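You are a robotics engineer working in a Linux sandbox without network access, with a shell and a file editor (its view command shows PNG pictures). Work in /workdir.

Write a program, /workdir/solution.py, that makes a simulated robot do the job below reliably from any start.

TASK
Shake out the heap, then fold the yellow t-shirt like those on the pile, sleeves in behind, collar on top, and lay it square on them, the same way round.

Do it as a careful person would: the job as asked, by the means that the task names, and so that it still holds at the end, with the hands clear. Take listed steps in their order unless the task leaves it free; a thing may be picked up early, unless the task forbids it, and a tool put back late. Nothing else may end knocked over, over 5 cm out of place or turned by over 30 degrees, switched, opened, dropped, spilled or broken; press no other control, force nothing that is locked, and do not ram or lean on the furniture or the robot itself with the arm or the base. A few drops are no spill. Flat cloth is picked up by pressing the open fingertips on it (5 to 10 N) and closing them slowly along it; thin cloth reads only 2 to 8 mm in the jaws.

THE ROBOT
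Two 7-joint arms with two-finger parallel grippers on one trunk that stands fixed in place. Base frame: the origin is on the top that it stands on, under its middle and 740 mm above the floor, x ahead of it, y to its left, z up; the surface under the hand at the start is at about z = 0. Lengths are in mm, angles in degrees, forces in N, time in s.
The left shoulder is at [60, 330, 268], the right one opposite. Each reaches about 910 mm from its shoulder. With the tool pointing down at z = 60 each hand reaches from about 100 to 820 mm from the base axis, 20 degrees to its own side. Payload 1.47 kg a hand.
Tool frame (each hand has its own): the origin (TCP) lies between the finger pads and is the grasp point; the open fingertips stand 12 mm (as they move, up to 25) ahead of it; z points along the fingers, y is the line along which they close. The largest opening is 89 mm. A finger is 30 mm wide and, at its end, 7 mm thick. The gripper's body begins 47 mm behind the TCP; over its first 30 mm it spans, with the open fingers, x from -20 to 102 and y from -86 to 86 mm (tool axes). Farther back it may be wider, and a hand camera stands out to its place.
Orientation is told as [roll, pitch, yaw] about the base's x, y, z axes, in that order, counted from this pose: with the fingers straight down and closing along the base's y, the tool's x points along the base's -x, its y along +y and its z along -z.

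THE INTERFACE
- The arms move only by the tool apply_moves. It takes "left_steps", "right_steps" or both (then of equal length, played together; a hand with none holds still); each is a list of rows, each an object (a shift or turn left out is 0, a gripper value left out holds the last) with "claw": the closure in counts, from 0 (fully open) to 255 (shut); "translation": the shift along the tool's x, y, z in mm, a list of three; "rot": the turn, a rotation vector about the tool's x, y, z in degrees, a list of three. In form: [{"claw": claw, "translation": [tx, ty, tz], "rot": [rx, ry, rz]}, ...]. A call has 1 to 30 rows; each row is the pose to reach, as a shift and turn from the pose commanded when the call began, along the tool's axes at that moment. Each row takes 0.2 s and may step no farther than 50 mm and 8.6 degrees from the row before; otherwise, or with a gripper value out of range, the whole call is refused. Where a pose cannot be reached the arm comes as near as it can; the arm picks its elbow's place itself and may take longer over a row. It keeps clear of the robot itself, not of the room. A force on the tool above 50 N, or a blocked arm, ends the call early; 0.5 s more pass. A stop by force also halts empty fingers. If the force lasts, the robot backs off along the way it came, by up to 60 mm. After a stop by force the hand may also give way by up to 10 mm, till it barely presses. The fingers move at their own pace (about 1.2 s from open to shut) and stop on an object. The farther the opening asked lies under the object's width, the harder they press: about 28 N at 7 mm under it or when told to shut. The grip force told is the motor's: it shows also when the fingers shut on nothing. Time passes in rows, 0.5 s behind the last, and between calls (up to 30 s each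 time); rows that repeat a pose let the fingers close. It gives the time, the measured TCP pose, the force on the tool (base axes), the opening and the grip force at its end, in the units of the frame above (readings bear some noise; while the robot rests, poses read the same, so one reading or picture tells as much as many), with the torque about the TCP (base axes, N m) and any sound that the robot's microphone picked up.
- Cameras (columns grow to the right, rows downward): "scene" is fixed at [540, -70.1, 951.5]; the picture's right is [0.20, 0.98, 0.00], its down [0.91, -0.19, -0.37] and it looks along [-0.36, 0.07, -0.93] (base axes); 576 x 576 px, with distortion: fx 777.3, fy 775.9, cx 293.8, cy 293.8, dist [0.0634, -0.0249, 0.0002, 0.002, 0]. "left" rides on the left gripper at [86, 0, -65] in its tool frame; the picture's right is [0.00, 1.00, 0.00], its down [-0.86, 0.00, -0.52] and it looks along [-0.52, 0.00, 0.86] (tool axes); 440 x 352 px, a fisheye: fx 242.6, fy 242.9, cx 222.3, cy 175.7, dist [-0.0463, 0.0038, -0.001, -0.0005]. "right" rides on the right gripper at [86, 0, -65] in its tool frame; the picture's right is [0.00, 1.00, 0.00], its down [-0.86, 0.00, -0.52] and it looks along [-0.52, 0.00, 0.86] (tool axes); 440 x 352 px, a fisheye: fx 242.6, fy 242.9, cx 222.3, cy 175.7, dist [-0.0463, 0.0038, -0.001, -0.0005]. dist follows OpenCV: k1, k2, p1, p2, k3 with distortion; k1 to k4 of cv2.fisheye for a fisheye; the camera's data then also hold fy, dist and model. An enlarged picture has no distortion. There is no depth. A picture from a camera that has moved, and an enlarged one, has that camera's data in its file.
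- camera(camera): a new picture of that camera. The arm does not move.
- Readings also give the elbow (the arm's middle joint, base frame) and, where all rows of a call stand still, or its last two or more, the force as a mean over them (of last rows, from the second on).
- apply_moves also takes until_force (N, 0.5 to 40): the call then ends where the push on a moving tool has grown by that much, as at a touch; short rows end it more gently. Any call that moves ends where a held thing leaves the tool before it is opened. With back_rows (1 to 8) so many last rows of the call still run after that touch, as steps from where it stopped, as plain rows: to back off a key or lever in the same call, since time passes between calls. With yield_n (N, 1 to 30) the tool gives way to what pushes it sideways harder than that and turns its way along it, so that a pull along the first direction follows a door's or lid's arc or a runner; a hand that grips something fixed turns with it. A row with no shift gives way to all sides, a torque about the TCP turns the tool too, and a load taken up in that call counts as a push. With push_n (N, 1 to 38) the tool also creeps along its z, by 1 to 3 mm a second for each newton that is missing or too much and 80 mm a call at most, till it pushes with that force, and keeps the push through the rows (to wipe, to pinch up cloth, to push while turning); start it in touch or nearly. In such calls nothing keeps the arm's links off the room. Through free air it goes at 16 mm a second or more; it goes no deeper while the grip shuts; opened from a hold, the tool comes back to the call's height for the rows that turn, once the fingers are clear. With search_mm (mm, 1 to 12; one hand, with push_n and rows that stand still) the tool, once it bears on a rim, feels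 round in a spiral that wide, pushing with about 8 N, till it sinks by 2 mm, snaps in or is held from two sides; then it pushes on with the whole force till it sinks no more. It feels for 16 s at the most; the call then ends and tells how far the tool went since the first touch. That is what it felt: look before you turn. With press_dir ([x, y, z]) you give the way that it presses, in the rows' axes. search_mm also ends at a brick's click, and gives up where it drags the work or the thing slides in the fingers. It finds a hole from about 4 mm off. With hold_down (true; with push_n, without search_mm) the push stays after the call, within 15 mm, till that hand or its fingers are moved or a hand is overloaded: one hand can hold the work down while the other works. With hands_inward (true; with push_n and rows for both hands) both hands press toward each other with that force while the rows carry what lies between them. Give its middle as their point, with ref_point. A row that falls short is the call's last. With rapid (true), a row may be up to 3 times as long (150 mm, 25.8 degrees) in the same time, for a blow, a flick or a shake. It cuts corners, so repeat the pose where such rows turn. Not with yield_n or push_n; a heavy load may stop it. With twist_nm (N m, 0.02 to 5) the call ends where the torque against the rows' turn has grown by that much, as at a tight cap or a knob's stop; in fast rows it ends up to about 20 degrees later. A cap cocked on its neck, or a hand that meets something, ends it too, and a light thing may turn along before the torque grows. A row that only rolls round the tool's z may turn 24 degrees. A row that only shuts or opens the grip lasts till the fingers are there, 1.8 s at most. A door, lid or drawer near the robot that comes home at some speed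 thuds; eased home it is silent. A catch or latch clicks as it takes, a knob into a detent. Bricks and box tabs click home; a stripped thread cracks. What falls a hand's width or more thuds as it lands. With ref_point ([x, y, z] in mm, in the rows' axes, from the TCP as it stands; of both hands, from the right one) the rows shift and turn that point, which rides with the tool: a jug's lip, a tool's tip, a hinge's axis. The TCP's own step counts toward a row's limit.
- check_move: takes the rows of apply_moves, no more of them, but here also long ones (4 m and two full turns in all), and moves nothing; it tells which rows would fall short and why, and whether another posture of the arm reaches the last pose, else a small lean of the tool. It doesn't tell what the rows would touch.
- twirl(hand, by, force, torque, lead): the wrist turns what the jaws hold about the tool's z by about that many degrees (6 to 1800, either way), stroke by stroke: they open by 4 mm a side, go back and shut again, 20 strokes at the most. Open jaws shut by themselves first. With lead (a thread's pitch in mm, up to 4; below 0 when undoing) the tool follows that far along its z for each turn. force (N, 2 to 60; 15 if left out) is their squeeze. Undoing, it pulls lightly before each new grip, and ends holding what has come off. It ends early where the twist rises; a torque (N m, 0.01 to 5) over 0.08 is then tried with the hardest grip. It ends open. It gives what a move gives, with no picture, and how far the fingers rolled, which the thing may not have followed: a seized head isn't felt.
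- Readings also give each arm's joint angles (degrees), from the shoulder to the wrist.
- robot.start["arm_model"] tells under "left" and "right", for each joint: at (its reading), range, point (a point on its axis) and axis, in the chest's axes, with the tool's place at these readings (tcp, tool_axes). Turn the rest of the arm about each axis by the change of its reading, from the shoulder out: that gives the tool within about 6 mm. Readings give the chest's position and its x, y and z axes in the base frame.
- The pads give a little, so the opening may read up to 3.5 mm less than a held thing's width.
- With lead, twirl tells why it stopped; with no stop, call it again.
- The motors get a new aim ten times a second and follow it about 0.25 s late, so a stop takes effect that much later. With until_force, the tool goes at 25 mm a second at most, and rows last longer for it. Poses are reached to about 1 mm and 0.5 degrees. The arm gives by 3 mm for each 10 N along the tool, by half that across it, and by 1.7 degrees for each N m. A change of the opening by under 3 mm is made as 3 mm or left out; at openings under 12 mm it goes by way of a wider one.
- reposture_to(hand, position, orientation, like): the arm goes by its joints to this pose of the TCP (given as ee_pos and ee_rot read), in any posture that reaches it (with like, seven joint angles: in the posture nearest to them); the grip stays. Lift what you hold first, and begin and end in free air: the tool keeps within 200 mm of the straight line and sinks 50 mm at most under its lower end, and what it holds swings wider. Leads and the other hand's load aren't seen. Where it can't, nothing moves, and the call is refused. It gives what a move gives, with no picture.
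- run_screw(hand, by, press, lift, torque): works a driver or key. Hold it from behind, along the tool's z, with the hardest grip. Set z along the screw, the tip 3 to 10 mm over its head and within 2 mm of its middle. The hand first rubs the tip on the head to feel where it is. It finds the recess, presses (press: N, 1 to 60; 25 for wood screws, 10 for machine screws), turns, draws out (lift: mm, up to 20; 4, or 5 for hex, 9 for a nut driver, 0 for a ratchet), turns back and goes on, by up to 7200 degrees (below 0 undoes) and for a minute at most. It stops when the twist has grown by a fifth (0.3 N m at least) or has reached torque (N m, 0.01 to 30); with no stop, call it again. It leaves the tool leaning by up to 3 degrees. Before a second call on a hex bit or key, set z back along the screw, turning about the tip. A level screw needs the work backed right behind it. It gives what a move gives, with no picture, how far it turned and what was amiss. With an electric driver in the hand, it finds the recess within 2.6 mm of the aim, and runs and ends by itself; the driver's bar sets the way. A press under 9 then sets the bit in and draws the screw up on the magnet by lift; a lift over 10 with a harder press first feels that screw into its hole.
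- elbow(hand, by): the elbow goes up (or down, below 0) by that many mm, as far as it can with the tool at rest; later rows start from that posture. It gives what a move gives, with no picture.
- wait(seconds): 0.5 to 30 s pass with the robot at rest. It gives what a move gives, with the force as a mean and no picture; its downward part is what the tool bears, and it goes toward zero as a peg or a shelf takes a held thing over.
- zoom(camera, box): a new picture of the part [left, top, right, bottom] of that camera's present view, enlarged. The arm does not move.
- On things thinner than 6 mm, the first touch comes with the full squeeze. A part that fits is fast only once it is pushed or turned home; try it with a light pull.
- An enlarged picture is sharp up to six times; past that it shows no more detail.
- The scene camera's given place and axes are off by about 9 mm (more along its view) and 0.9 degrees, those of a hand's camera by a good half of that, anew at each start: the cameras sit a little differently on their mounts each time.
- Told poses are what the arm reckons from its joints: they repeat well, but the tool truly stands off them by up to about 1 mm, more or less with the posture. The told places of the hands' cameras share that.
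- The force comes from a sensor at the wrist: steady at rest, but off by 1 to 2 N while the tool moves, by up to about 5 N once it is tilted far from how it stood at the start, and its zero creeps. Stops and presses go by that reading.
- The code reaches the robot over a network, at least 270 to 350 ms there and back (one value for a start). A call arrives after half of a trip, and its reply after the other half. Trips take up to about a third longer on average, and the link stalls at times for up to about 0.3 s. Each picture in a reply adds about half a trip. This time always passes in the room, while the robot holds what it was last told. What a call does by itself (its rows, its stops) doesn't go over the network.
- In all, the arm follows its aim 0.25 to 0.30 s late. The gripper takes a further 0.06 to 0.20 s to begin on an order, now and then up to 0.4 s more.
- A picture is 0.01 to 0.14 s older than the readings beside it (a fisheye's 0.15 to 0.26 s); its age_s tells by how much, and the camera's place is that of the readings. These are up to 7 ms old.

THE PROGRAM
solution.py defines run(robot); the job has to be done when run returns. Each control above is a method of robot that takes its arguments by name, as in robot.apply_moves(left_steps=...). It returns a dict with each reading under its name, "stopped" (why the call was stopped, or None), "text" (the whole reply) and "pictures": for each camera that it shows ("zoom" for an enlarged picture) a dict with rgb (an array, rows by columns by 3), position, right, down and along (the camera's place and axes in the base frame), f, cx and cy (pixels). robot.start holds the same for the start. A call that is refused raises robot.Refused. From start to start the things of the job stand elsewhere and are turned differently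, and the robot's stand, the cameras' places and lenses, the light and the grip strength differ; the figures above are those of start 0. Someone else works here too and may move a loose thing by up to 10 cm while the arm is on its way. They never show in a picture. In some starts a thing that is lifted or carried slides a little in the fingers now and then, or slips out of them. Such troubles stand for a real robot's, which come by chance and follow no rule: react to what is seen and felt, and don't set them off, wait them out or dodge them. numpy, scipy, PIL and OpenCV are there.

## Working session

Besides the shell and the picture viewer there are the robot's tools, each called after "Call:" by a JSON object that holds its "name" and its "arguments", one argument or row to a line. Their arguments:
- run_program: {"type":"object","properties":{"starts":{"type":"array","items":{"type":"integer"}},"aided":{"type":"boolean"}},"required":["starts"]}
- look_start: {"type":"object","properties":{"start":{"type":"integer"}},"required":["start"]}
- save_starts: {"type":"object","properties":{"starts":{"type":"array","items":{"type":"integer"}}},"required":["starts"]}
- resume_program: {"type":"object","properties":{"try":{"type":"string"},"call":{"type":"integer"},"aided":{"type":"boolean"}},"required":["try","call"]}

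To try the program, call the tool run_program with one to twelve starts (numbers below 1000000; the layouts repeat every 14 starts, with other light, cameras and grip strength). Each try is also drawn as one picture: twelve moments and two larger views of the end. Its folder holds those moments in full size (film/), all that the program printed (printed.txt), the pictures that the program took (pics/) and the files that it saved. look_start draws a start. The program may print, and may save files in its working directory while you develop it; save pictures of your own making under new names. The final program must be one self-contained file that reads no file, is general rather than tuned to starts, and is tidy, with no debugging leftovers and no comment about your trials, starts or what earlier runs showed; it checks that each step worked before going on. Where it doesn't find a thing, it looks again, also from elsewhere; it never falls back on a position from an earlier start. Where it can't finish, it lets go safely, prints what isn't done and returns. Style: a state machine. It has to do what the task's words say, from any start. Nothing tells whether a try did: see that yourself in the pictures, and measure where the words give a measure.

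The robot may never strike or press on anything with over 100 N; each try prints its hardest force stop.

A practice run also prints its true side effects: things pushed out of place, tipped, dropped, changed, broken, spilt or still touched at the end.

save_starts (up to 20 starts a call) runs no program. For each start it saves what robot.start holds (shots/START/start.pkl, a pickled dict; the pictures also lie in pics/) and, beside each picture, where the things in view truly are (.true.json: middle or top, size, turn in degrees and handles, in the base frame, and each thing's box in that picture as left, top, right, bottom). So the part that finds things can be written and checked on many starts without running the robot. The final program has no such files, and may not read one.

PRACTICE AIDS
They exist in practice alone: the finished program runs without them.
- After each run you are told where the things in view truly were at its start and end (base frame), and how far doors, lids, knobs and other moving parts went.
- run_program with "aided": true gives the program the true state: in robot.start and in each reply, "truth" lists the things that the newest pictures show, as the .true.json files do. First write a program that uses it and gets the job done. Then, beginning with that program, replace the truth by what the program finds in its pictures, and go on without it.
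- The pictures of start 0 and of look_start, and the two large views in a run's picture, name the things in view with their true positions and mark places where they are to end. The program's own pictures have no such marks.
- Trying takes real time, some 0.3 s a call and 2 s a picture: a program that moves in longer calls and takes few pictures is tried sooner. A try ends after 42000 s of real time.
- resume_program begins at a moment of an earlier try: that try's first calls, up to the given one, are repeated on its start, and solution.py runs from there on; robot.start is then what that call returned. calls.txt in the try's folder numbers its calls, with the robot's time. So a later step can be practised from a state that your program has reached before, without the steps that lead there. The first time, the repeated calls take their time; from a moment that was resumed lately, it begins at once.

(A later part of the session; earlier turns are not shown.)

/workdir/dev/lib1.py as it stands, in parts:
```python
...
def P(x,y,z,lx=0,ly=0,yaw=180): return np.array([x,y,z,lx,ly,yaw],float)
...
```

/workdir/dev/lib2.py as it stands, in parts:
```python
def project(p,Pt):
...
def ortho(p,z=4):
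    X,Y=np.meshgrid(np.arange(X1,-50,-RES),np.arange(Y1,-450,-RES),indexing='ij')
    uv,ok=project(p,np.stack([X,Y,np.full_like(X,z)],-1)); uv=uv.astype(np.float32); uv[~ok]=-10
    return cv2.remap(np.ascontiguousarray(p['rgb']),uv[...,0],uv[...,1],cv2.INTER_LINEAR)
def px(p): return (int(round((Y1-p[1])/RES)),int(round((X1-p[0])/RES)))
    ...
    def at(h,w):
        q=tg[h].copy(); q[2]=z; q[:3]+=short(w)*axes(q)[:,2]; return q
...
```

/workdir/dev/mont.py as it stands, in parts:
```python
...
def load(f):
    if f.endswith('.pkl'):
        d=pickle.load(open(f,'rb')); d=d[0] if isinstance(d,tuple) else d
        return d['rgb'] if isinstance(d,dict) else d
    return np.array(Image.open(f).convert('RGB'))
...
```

```bash
cd /workdir && cat /tmp/t.py; cat dev/geo.py dev/mont.py; ls shots/0 shots/0/pics; cat shots/3/pics/*scene*.true.json
```

```text
import pickle,numpy as np,sys
sys.path.insert(0,'dev')
from lib1 import *
np.set_printoptions(precision=2,suppress=True,linewidth=200)
def rotm(a,t):
    K=np.array([[0,-a[2],a[1]],[a[2],0,-a[0]],[-a[1],a[0],0]]); return np.eye(3)+np.sin(t)*K+(1-np.cos(t))*K@K
class Arm:
    def __init__(s,m):
        s.at=np.radians(m['at']); s.pt=np.array(m['point'])+[0,0,268]; s.ax=np.array(m['axis']); s.ax/=np.linalg.norm(s.ax,axis=1)[:,None]
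        s.tcp=np.array(m['tcp'])+[0,0,268]; s.R=np.array(m['tool_axes']).T
    def fk(s,j):
        R=np.eye(3); t=np.zeros(3); P=[];A=[]
        for i in range(7):
            P.append(R@s.pt[i]+t); A.append(R@s.ax[i])
            Q=rotm(s.ax[i],j[i]-s.at[i]); t=t+R@(s.pt[i]-Q@s.pt[i]); R=R@Q
        p=R@s.tcp+t; P=np.array(P);A=np.array(A)
        return p,R@s.R,np.vstack([np.cross(A,p-P).T/1000,A.T]),P
rows=[]
for s in(7,8):
    m,log=pickle.load(open(f'runs/007_start{s}/arm.pkl','rb'))
    A={h:Arm(m[h]) for h in H}
    for (t0,q0,l0),(t1,q1,l1) in zip(log[:-1],log[1:]):
        for h in H:
            if np.abs(q0[h]-q1[h]).max()<1: continue
            j=np.radians(l0[h+'_joint angles']); j1=np.radians(l1[h+'_joint angles'])
            ja=j.copy()
            for f in np.linspace(0,1,13)[1:]:
                q=q0[h]+(q1[h]-q0[h])*f
                for it in range(2):
                    p,R,J,_=A[h].fk(j); e=np.r_[(tcp(q)-p)/1000,Rot.from_matrix(axes(q)@R.T).as_rotvec()]
                    j=j+np.linalg.pinv(J)@e
            n=np.linalg.svd(J)[2][-1]
            rows.append((h,l1['time_s']-l0['time_s'],n,np.degrees(j),np.degrees(j1),np.degrees(n@(j1-j))))
for r in rows[:25]: print(r[0][0],round(r[1],1),r[3].round(),r[4].round(),round(r[5],1))
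for h in H:
    R=[r for r in rows if r[0]==h]
    y=np.array([r[5] for r in R]); print(h,len(R),'rms',y.std())
    X=np.array([np.r_[r[2]*r[4],r[2]] for r in R]); c=np.linalg.lstsq(X,y,rcond=None)[0]; print(c,(y-X@c).std())
import numpy as np, cv2
def project(p, P):
    P=np.asarray(P,float); d=P-np.asarray(p['position'])
    x=d@np.asarray(p['right']); y=d@np.asarray(p['down']); z=d@np.asarray(p['along'])
    fy=p.get('fy',p['f']); k=p.get('dist')
    if p.get('model')=='fisheye':
        r=np.hypot(x,y)+1e-9; th=np.arctan2(r,z)
        t2=th*th
        td=th*(1+k[0]*t2+k[1]*t2**2+k[2]*t2**3+k[3]*t2**4)
        u=x/r*td; v=y/r*td; ok=th<1.25
    else:
        ok=z>1; z=np.where(ok,z,1); u=x/z; v=y/z
        if k is not None:
            r2=u*u+v*v; ok&=r2<1; g=1+k[0]*r2+k[1]*r2*r2+k[4]*r2**3
            u,v=u*g+2*k[2]*u*v+k[3]*(r2+2*u*u), v*g+k[2]*(r2+2*v*v)+2*k[3]*u*v
    return np.stack([p['f']*u+p['cx'],fy*v+p['cy']],-1),ok
def ortho(p,z=0,x0=-300,x1=900,y0=-900,y1=800,res=2):
    xs=np.arange(x1,x0,-res); ys=np.arange(y1,y0,-res)
    X,Y=np.meshgrid(xs,ys,indexing='ij')
    uv,ok=project(p,np.stack([X,Y,np.full_like(X,z)],-1))
    uv=uv.astype(np.float32); uv[~ok]=-10
    return cv2.remap(np.ascontiguousarray(p['rgb']),uv[...,0],uv[...,1],cv2.INTER_LINEAR)
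def grid(im,x0=-300,x1=900,y0=-900,y1=800,res=2,step=100):
    im=im.copy()
    for x in range(int(np.ceil(x0/step))*step,x1,step):
        for y in range(int(np.ceil(y0/step))*step,y1,step):
            c=(int((y1-y)/res),int((x1-x)/res))
            cv2.drawMarker(im,c,(255,255,255) if (x or y) else (255,0,0),cv2.MARKER_CROSS,5 if (x or y) else 15,1)
    return im
import sys,glob,pickle,numpy as np,cv2,os
from PIL import Image
def load(f):
    if f.endswith('.pkl'):
        d=pickle.load(open(f,'rb')); d=d[0] if isinstance(d,tuple) else d
        return d['rgb'] if isinstance(d,dict) else d
    return np.array(Image.open(f).convert('RGB'))
def mont(ims,labels,cols,w,out='/tmp/m0.png'):
    h=int(w*max(i.shape[0]/i.shape[1] for i in ims)); rows=-(-len(ims)//cols)
    M=np.zeros((rows*h,cols*w,3),np.uint8)
    for k,(im,l) in enumerate(zip(ims,labels)):
        hh=int(w*im.shape[0]/im.shape[1]); im=cv2.resize(np.ascontiguousarray(im),(w,hh),interpolation=cv2.INTER_AREA if w<im.shape[1] else cv2.INTER_CUBIC)
        cv2.putText(im,l,(3,13),0,.45,(0,0,0),3);cv2.putText(im,l,(3,13),0,.45,(255,255,255),1)
        M[k//cols*h:k//cols*h+hh,k%cols*w:k%cols*w+w]=im
    Image.fromarray(M).save(out)
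if __name__=='__main__':
    cols,w=int(sys.argv[1]),int(sys.argv[2]); fs=sys.argv[3:]
    mont([load(f) for f in fs],[f.replace('runs/','').replace('start','s').replace('.pkl','').replace('.png','') for f in fs],cols,w)
shots/0:
pics
start.pkl

shots/0/pics:
000_left.json
000_left.png
000_left.true.json
000_right.json
000_right.png
000_right.true.json
000_scene.json
000_scene.png
000_scene.true.json
{"time_s": 0.0, "things": [{"name": "yellow t-shirt", "centre": [359.0, -59.0, 30.0], "corners": [[337.0, 45.0, 13.0], [240.0, -58.0, 6.0], [390.0, -154.0, 9.0], [477.0, -121.0, 15.0]], "top_z": 88.0, "own_corners": [[440.0, -55.0, 2.0], [361.0, -28.0, 4.0], [345.0, 27.0, 1.0], [439.0, -127.0, 1.0]], "lies_open": 0.18, "neck": [257.0, -65.0, 9.0], "box": [118, 191, 282, 399]}, {"name": "folded red t-shirt", "centre": [281.0, -333.0, 31.0], "size": [215.0, 244.0, 21.0], "yaw": 89.0, "tilt": 0, "foot_top_z": [21.0, 41.0], "box": [288, 52, 541, 284]}, {"name": "folded grey t-shirt", "centre": [284.0, -336.0, 10.0], "size": [215.0, 244.0, 21.0], "yaw": 87.0, "tilt": 0, "foot_top_z": [-2.0, 22.0], "box": [288, 108, 425, 282]}, {"name": "black thumb nut", "centre": [372.0, -477.0, 7.0], "size": [25.0, 24.0, 14.0], "yaw": 0.0, "tilt": 0, "foot_top_z": [0.0, 14.0], "box": [415, 29, 437, 52]}, {"name": "black thumb nut", "centre": [432.0, -477.0, 7.0], "size": [25.0, 24.0, 14.0], "yaw": 0.0, "tilt": 0, "foot_top_z": [0.0, 14.0], "box": [376, 1, 398, 23]}]}
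```

```bash
cd /workdir && python3 dev/mont.py 4 400 shots/{1,3,4,7,8,10,11,12,0,2,5,13}/pics/000_scene.png && cp /tmp/m0.png /tmp/m1.png && ls runs/008_start17 runs/008_start17/film && python3 dev/mont.py 6 300 runs/008_start{3,4,10,17,24,9}/l0.png runs/008_start{3,4,10,17,24,9}/l1.png runs/008_start{3,4,10,17,24,9}/l2.png
```

```text
runs/008_start17:
calls.txt
film
film.png
l0.pkl
l0.png
l1.pkl
l1.png
l2.pkl
l2.png
pics
printed.txt
solution.py

runs/008_start17/film:
00_0s.png
01_18s.png
02_23s.png
03_32s.png
04_39s.png
05_49s.png
06_63s.png
07_70s.png
08_79s.png
09_84s.png
10_95s.png
11_99s.png
```

View /tmp/m1.png

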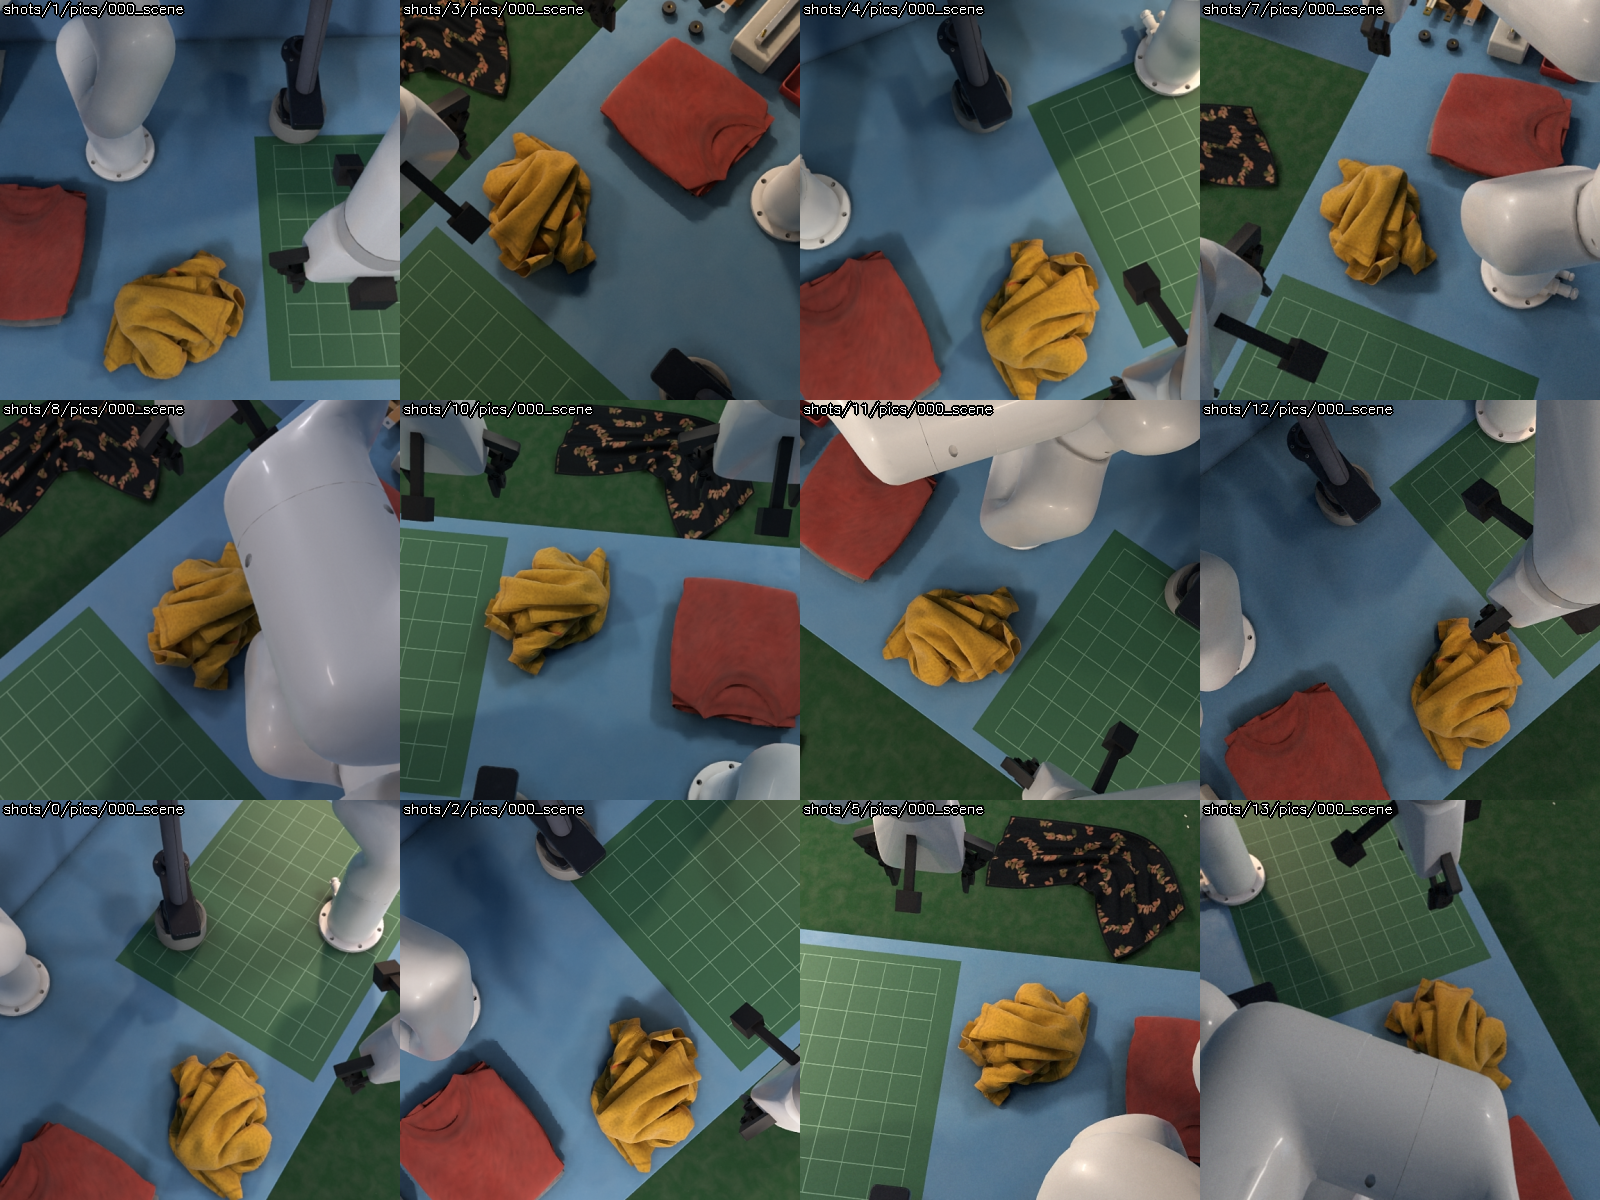

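View /tmp/m0.png

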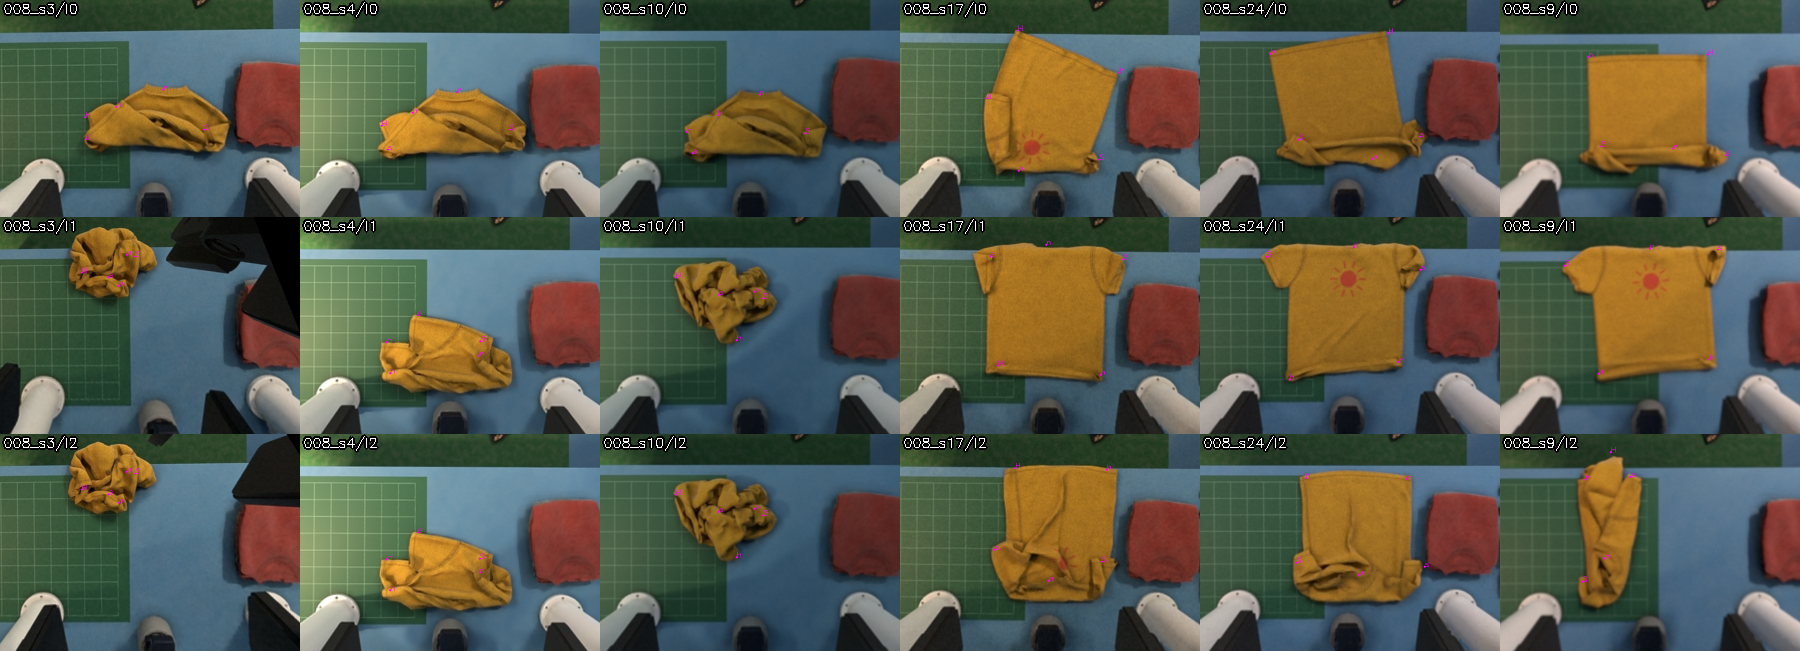

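```bash
cd /workdir && python3 - <<'E'
import sys,pickle
sys.path.insert(0,'dev')
exec(open('dev/lib1.py').read()); exec(open('dev/lib2.py').read())
ims=[]
for f in ['008_start17/l1','008_start24/l1','008_start9/l1','008_start9/l0']:
    p,l,T=pickle.load(open(f'runs/{f}.pkl','rb'))
    X,Y=np.meshgrid(np.arange(560,40,-.7),np.arange(300,-330,-.7),indexing='ij')
    uv,ok=project(p,np.stack([X,Y,np.full_like(X,4)],-1)); uv=uv.astype(np.float32)
    im=cv2.remap(np.ascontiguousarray(p['rgb']),uv[...,0],uv[...,1],cv2.INTER_CUBIC)
    for x in range(100,560,100):
        for y in range(-300,301,100): cv2.drawMarker(im,(int((300-y)/.7),int((560-x)/.7)),(255,255,255),0,7,1)
    for c in T['own_corners']+[T['neck']]: cv2.circle(im,(int((300-c[1])/.7),int((560-c[0])/.7)),3,(255,0,255),-1)
    print(f,T['own_corners'],T['neck'],T['lies_open']); ims.append(im)
cv2.imwrite('/tmp/m0.png',np.vstack([np.hstack(ims[:2]),np.hstack(ims[2:])])[...,::-1])
E
```

```text
008_start17/l1 [[127.0, -152.0, 27.0], [155.0, 157.0, 13.0], [483.0, 180.0, 16.0], [474.0, -219.0, 1.0]] [518.0, 12.0, -46.0] 0.83
008_start24/l1 [[112.0, 181.0, 17.0], [166.0, -146.0, 9.0], [442.0, -212.0, 20.0], [482.0, 251.0, 7.0]] [510.0, -11.0, -64.0] 0.83
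008_start9/l1 [[131.0, 154.0, 11.0], [172.0, -177.0, 6.0], [503.0, -203.0, 24.0], [455.0, 256.0, 9.0]] [506.0, 1.0, -63.0] 0.83
008_start9/l0 [[430.0, 186.0, 2.0], [436.0, -173.0, 9.0], [135.0, -226.0, 21.0], [162.0, 147.0, 31.0]] [155.0, -69.0, 2.0] 0.67
```

View /tmp/m0.png

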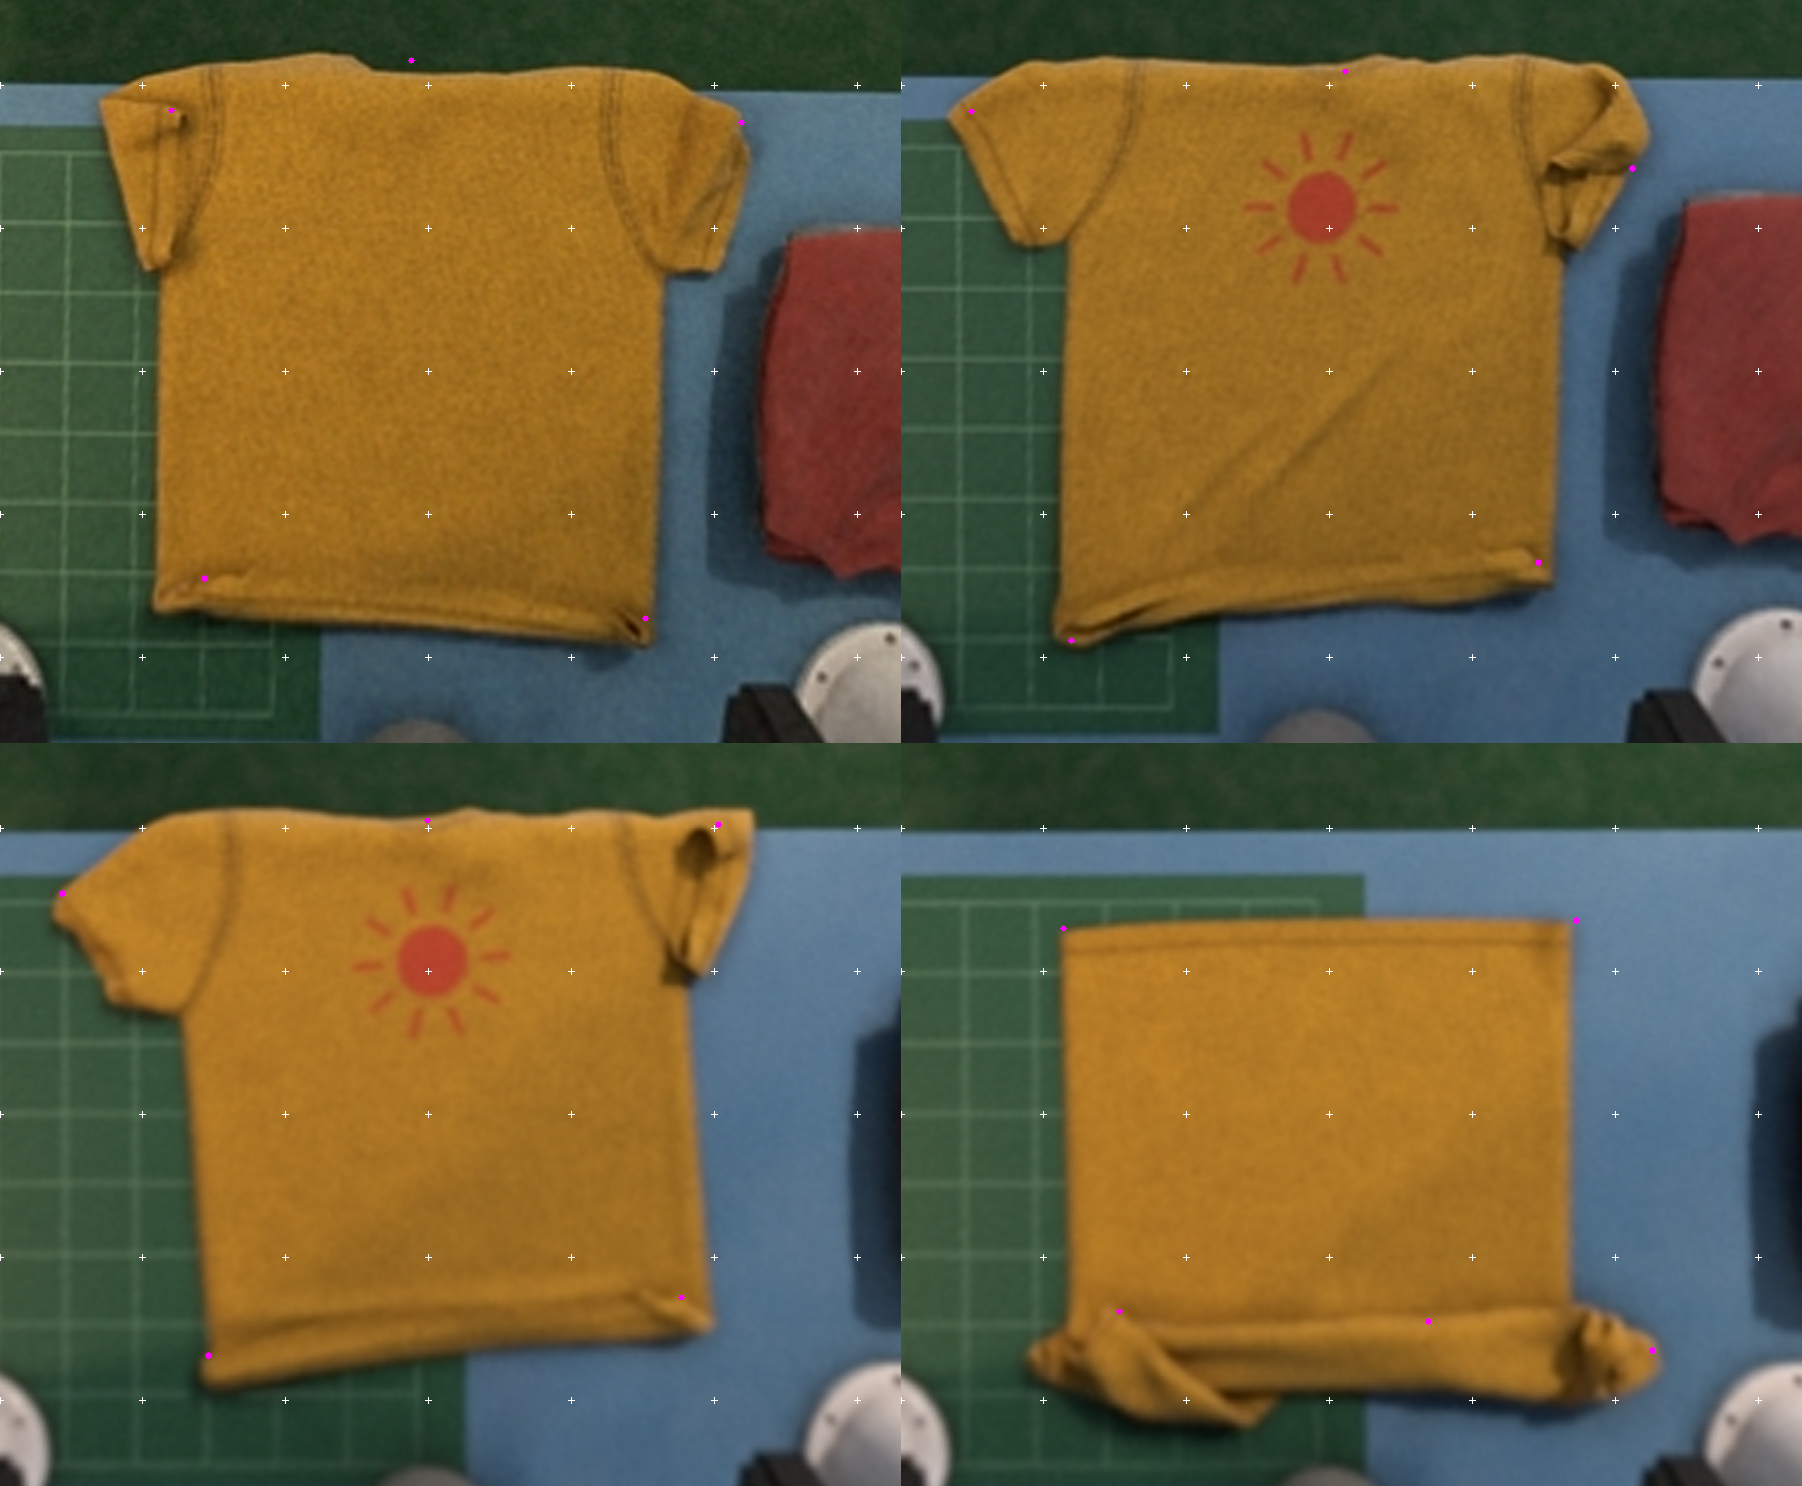

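```bash
cd /workdir && python3 - <<'E'
import pickle,numpy as np
np.set_printoptions(precision=2,suppress=True,linewidth=200)
s=pickle.load(open('shots/3/start.pkl','rb'))
print(s.keys())
for h in('left','right'):
    m=s['arm_model'][h]
    for k,v in m.items(): print(h,k,np.array(v) if not isinstance(v,str) else v)
print([ (k,v) for k,v in s['arm_model'].items() if k not in('left','right')])
print({k:v for k,v in s.items() if 'chest' in k})
E
python3 dev/mont.py 3 600 runs/008_start17/film/{02_23s,05_49s,06_63s}.png runs/008_start24/film/0{2,3,4}_*.png
```

```text
dict_keys(['stopped', 'text', 'time_s', 'left_ee_pos', 'left_ee_rot', 'left_contact_force', 'left_moment', 'left_opening', 'left_grip_force', 'left_joint angles', 'left_elbow', 'right_ee_pos', 'right_ee_rot', 'right_contact_force', 'right_moment', 'right_opening', 'right_grip_force', 'right_joint angles', 'right_elbow', 'chest position', 'chest axes', 'pictures', 'arm_model'])
left at [-33.63  53.82 114.96 102.04 -48.52 102.05 -98.71]
left range [[-175.  175.]
 [-116.  118.]
 [-175.  175.]
 [  -3.  181.]
 [-175.  175.]
 [ -95.  178.]
 [-175.  175.]]
left point [[ 60.  330.    0. ]
 [ 60.  330.    0. ]
 [256.9 461.  173. ]
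 [272.4 414.1 190.9]
 [378.8 102.5 313.1]
 [378.8 102.5 313.1]
 [390.4  27.3 216.1]]
left axis [[ 0.    0.   -1.  ]
 [-0.55  0.83  0.  ]
 [-0.67 -0.45 -0.59]
 [ 0.68 -0.05 -0.73]
 [-0.15  0.97 -0.21]
 [ 0.99  0.15  0.  ]
 [-0.    0.    1.  ]]
left slides [False False False False False False False]
left tcp [390.6  27.2  66.3]
left tool_axes [[-1. -0. -0.]
 [-0.  1. -0.]
 [ 0. -0. -1.]]
right at [  71.98  -47.21  -39.62  125.53  -27.96   93.74 -139.33]
right range [[-175.  175.]
 [-116.  118.]
 [-175.  175.]
 [  -3.  181.]
 [-175.  175.]
 [ -95.  178.]
 [-175.  175.]]
right point [[  60.  -330.     0. ]
 [  60.  -330.     0. ]
 [  -6.5 -534.5  199.1]
 [  33.8 -518.7  228.8]
 [ 313.4 -326.5  319.4]
 [ 313.4 -326.5  319.4]
 [ 371.1 -277.   222.4]]
right axis [[ 0.    0.    1.  ]
 [-0.95  0.31  0.  ]
 [-0.23 -0.7   0.68]
 [-0.6   0.65  0.47]
 [ 0.76  0.65  0.07]
 [-0.65  0.76  0.  ]
 [ 0.    0.   -1.  ]]
right slides [False False False False False False False]
right tcp [ 371.1 -277.    72.6]
right tool_axes [[-1.  0.  0.]
 [ 0.  1.  0.]
 [ 0.  0. -1.]]
[]
{'chest position': [0.0, -0.0, 267.9], 'chest axes': [[1.0, 0.0, 0.0], [0.0, 1.0, 0.0], [0.0, 0.0, 1.0]]}
```

View /tmp/m0.png

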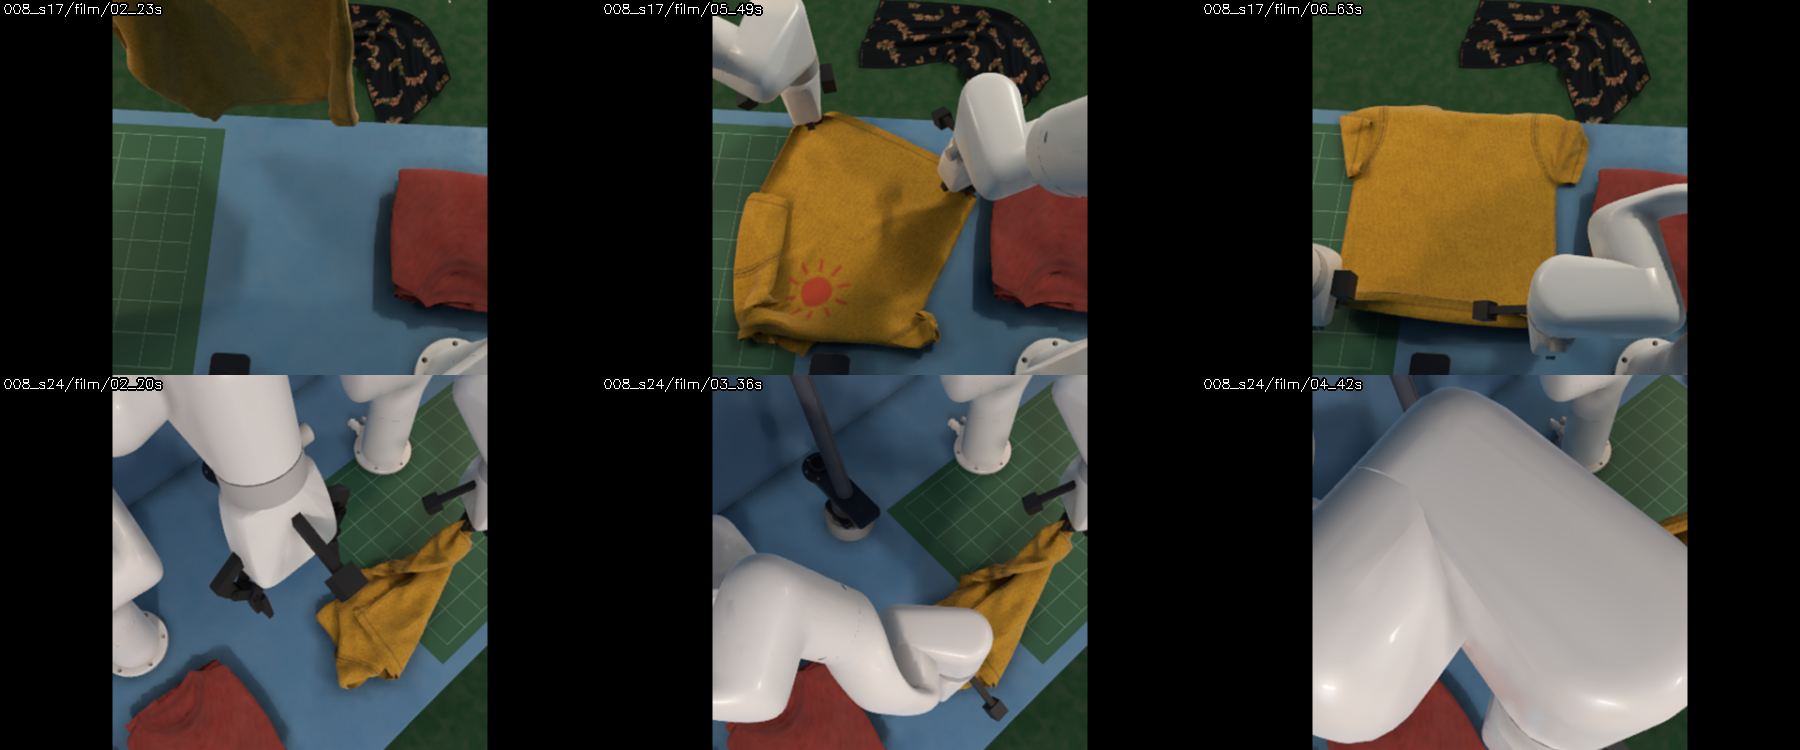

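```bash
cd /workdir && cat > dev/kin0.py <<'E'
import numpy as np
class Arm:
    def __init__(s,m):
        s.at=np.radians(m['at']); s.pt=np.array(m['point'])+[0,0,268]; s.ax=np.array(m['axis']); s.ax/=np.linalg.norm(s.ax,axis=1)[:,None]
        s.tcp=np.array(m['tcp'])+[0,0,268]; s.R=np.array(m['tool_axes']).T
    def fk(s,j):
        R=np.eye(3); t=np.zeros(3); P=[];A=[]
        for i in range(7):
            P.append(R@s.pt[i]+t); A.append(R@s.ax[i]); a=s.ax[i]; th=j[i]-s.at[i]
            K=np.array([[0,-a[2],a[1]],[a[2],0,-a[0]],[-a[1],a[0],0]]); Q=np.eye(3)+np.sin(th)*K+(1-np.cos(th))*K@K
            t=t+R@(s.pt[i]-Q@s.pt[i]); R=R@Q
        return R@s.tcp+t,R@s.R,np.array(P),np.array(A)
E
python3 - <<'E'
import sys,pickle
sys.path.insert(0,'dev')
exec(open('dev/lib1.py').read()); exec(open('dev/lib2.py').read())
from kin0 import Arm
np.set_printoptions(precision=2,suppress=True,linewidth=200)
for S in (3,7):
  s=pickle.load(open(f'shots/{S}/start.pkl','rb'))
  for h in H:
    p,R,Pt,A=Arm(s['arm_model'][h]).fk(np.zeros(7)); print(h,'zero pose',p,R.ravel()); print(np.c_[Pt,A])
ims=[]
for S in (1,7,8,11,12,13,4,0):
    s=pickle.load(open(f'shots/{S}/start.pkl','rb')); pc=s['pictures']['scene']; im=np.ascontiguousarray(pc['rgb']).copy()
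    for h in H:
        p,R,Pt,A=Arm(s['arm_model'][h]).fk(np.radians(s[h+'_joint angles']))
        sp=[(Pt[0]*[1,1,f],55) for f in(.2,.5,.8)]+[(Pt[0],60)]+[(Pt[0]+(Pt[2]-Pt[0])*f,52) for f in(.3,.55,.8)]+[(Pt[3],60)]
        d=(Pt[4]-Pt[3])@A[4]*A[4]
        sp+=[(Pt[4]-d*f,45) for f in(0,.25,.5,.75)]+[(Pt[6]-R[:,2]*97,45)]
        sp+=[(p+R@np.array(v),r) for v,r in[((0,0,-190),42),((0,0,-135),42),((0,30,-85),36),((0,-30,-85),36),((86,0,-72),24),((0,58,-35),26),((0,-58,-35),26)]]
        for c,r in sp:
            uv,ok=project(pc,c); dist=(c-pc['position'])@pc['along']
            if ok: cv2.circle(im,tuple(uv.astype(int).tolist()),int(pc['f']*r/dist),(255,0,255),1)
    ims.append(im)
cv2.imwrite('/tmp/m0.png',cv2.resize(np.vstack([np.hstack(ims[:4]),np.hstack(ims[4:])])[...,::-1],None,fx=.8,fy=.8,interpolation=cv2.INTER_AREA))
E
```

```text
left zero pose [ -41.06  329.89 1150.46] [-1.  0. -0. -0. -1.  0. -0.  0.  1.]
[[  60.    330.    268.      0.      0.     -1.  ]
 [  60.    330.    268.     -0.      1.      0.  ]
 [  59.97  330.01  561.02    0.      0.     -1.  ]
 [ 112.51  330.02  561.04   -0.      1.      0.  ]
 [  34.95  329.98  903.58    0.     -0.     -1.  ]
 [  34.95  329.98  903.58   -0.      1.     -0.  ]
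 [ -41.04  329.93 1000.66    0.     -0.     -1.  ]]
right zero pose [ -40.92 -329.93 1150.4 ] [-1. -0.  0.  0. -1.  0.  0.  0.  1.]
[[  60.   -330.    268.      0.      0.      1.  ]
 [  60.   -330.    268.     -0.      1.      0.  ]
 [  60.03 -330.01  561.06   -0.      0.      1.  ]
 [ 112.53 -329.96  561.06   -0.      1.     -0.  ]
 [  35.1  -329.92  903.6     0.      0.      1.  ]
 [  35.1  -329.92  903.6     0.      1.     -0.  ]
 [ -40.92 -329.94 1000.6     0.      0.      1.  ]]
left zero pose [ -40.94  330.   1150.4 ] [-1.  0. -0. -0. -1. -0. -0. -0.  1.]
[[  60.    330.    268.      0.      0.     -1.  ]
 [  60.    330.    268.      0.      1.      0.  ]
 [  60.05  330.02  561.02   -0.     -0.     -1.  ]
 [ 112.49  329.97  561.08   -0.      1.      0.  ]
 [  35.04  329.93  903.65    0.      0.     -1.  ]
 [  35.04  329.93  903.65    0.      1.      0.  ]
 [ -40.93  330.   1000.6     0.      0.     -1.  ]]
right zero pose [ -40.9  -329.96 1150.36] [-1. -0. -0.  0. -1. -0. -0. -0.  1.]
[[  60.   -330.    268.      0.      0.      1.  ]
 [  60.   -330.    268.      0.      1.      0.  ]
 [  60.   -329.98  561.05   -0.     -0.      1.  ]
 [ 112.49 -330.    561.07    0.      1.      0.  ]
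 [  35.03 -330.07  903.6    -0.     -0.      1.  ]
 [  35.03 -330.07  903.6     0.      1.      0.  ]
 [ -40.91 -330.03 1000.56   -0.     -0.      1.  ]]
```

View /tmp/m0.png

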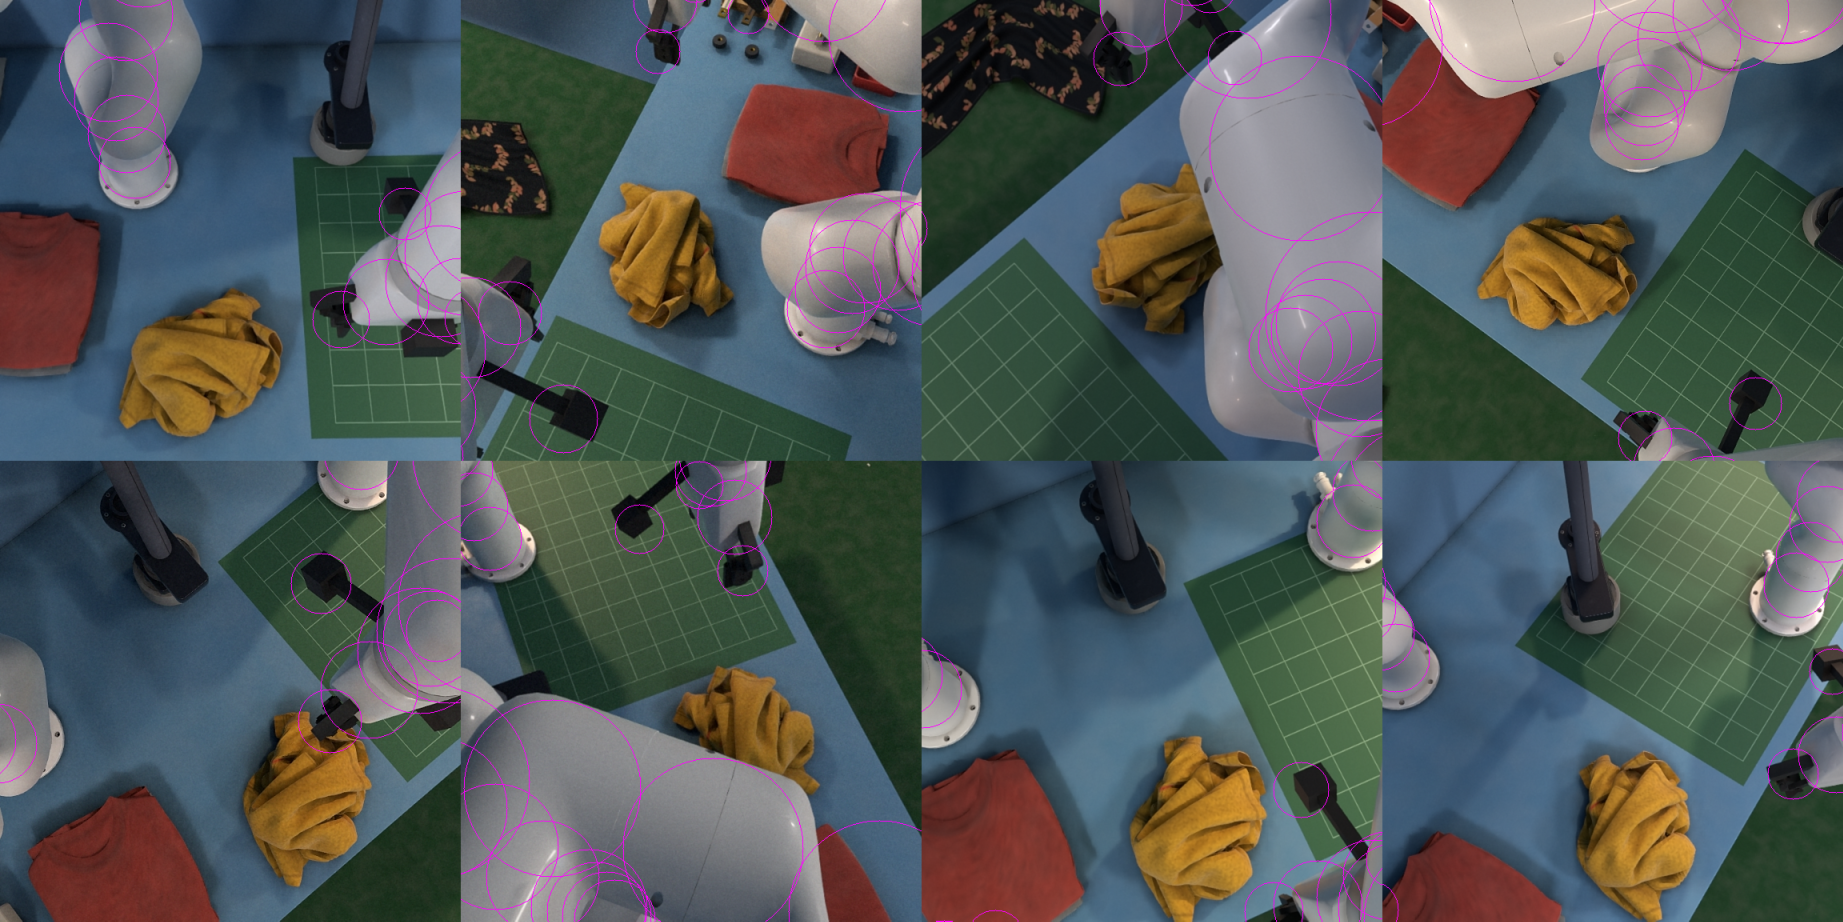

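```bash
cd /workdir && python3 - <<'E'
import sys,pickle,glob
sys.path.insert(0,'dev')
exec(open('dev/lib1.py').read()); exec(open('dev/lib2.py').read())
np.set_printoptions(precision=1,suppress=True,linewidth=200)
for S,pts in {1:[(437,129),(456,0)],4:[(256,118),(235,0)],0:[(252,152),(240,0)],12:[(204,124),(144,0)]}.items():
    p=pickle.load(open(f'shots/{S}/start.pkl','rb'))['pictures']['scene']; o=np.array(p['position'])
    print(S,o,[ (lambda d:o-d*o[1]/d[1])(np.array(p['along'])+(u-p['cx'])/p['f']*np.array(p['right'])+(v-p['cy'])/p['f']*np.array(p['down'])) for u,v in pts])
for f in sorted(glob.glob('runs/008_*/l0.pkl')):
    p,l,T=pickle.load(open(f,'rb')); im=ortho(p); h=cv2.cvtColor(cv2.GaussianBlur(im,(9,9),0),cv2.COLOR_RGB2HSV)
    g=lambda q:h[px(q)[1],px(q)[0]].tolist()
    print(f[9:-7],'table',g((485,-250)),g((70,-130)),'mat',g((400,380)),'floor',g((560,100)),'red',g((300,-400)),'yel',g(T['centre']))
E
ls runs/009_start4 runs/009_start4/pics | head -40; cat dev/e7.py
```

```text
1 [ 542.9 -187.3  875.2] [array([-24.5,  -0. ,  80.1]), array([-82.2,   0. , 233.6])]
4 [ 361.4 -104.6  897.4] [array([-3.2,  0. , 87.6]), array([-28.9,   0. , 278.5])]
0 [540.  -70.1 951.5] [array([-148.2,    0. , -158. ]), array([-122.7,    0. ,  219.5])]
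12 [ 305.1 -111.4  908.1] [array([ 21.6,   0. , 109.4]), array([-19. ,   0. , 312.7])]
start10 table [102, 112, 125] [103, 122, 98] mat [61, 71, 97] floor [67, 122, 48] red [2, 152, 94] yel [20, 197, 119]
start17 table [100, 79, 148] [102, 91, 107] mat [51, 80, 112] floor [58, 106, 60] red [3, 173, 131] yel [18, 203, 175]
start18 table [0, 0, 0] [105, 124, 109] mat [0, 0, 0] floor [0, 0, 0] red [0, 0, 0] yel [18, 203, 136]
start24 table [104, 99, 137] [104, 108, 109] mat [66, 79, 81] floor [63, 94, 54] red [2, 162, 113] yel [18, 198, 143]
start3 table [101, 84, 151] [101, 99, 118] mat [60, 78, 98] floor [59, 115, 62] red [3, 168, 141] yel [19, 201, 146]
start31 table [100, 90, 145] [101, 92, 100] mat [51, 82, 131] floor [60, 95, 62] red [3, 169, 128] yel [19, 201, 142]
start32 table [103, 105, 156] [104, 111, 110] mat [63, 74, 104] floor [64, 100, 64] red [2, 154, 131] yel [19, 196, 135]
start38 table [103, 99, 168] [105, 111, 135] mat [67, 75, 109] floor [63, 109, 68] red [2, 160, 143] yel [19, 195, 167]
start4 table [101, 87, 156] [103, 104, 118] mat [49, 76, 150] floor [61, 98, 60] red [3, 162, 121] yel [18, 202, 177]
start6 table [103, 105, 139] [103, 130, 106] mat [57, 67, 110] floor [65, 114, 49] red [2, 150, 97] yel [19, 198, 102]
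start9 table [104, 84, 161] [104, 109, 124] mat [58, 68, 101] floor [59, 89, 60] red [2, 159, 138] yel [18, 200, 159]
runs/009_start4:
a.pkl
b.pkl
c.pkl
calls.txt
d.pkl
e.pkl
film
film.png
log.txt
pics
printed.txt
solution.py

runs/009_start4/pics:
000_left.json
000_left.png
000_right.json
000_right.png
000_scene.json
000_scene.png
006_right.json
006_right.png
007_left.json
007_left.png
009_left.json
009_left.png
012_left.json
012_left.png
013_right.json
013_right.png
import sys
def run(robot):
    sys.stdout=open('log.txt','w')
    b=Bot(robot); S=START()
    b.go(left=P(400,200,330,0,0,180),right=P(400,-300,330,0,0,180),rapid=True)
    for h in H:
        o=b.took(robot.elbow(hand=h,by=200)); b.say('elbow'); print(o[h+'_joint angles'])
    b.go(right=P(480,-330,400,-10,0,180),left=P(420,120,330,-25,0,200),rapid=True)
    b.pic('right','a'); b.pic('left','b')
    b.go(right=P(420,-130,200,0,0,180),left=P(200,250,300,-15,-45,270),rapid=True); b.say('')
    b.pic('left','c')
    b.go(right=P(450,-330,450,0,-25,250),left=P(420,120,300,0,-45,270),rapid=True); b.say('')
    b.pic('left','d'); b.pic('right','e')
    b.go(left=P(400,200,330,0,0,180),right=P(400,-300,330,0,0,180),rapid=True); b.say('')
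    o=b.took(robot.reposture_to(hand='left',position=[300,50,200],orientation=[0,0,-100])); b.say('repost'); print(o['left_joint angles'])
    sys.stdout.flush()
```

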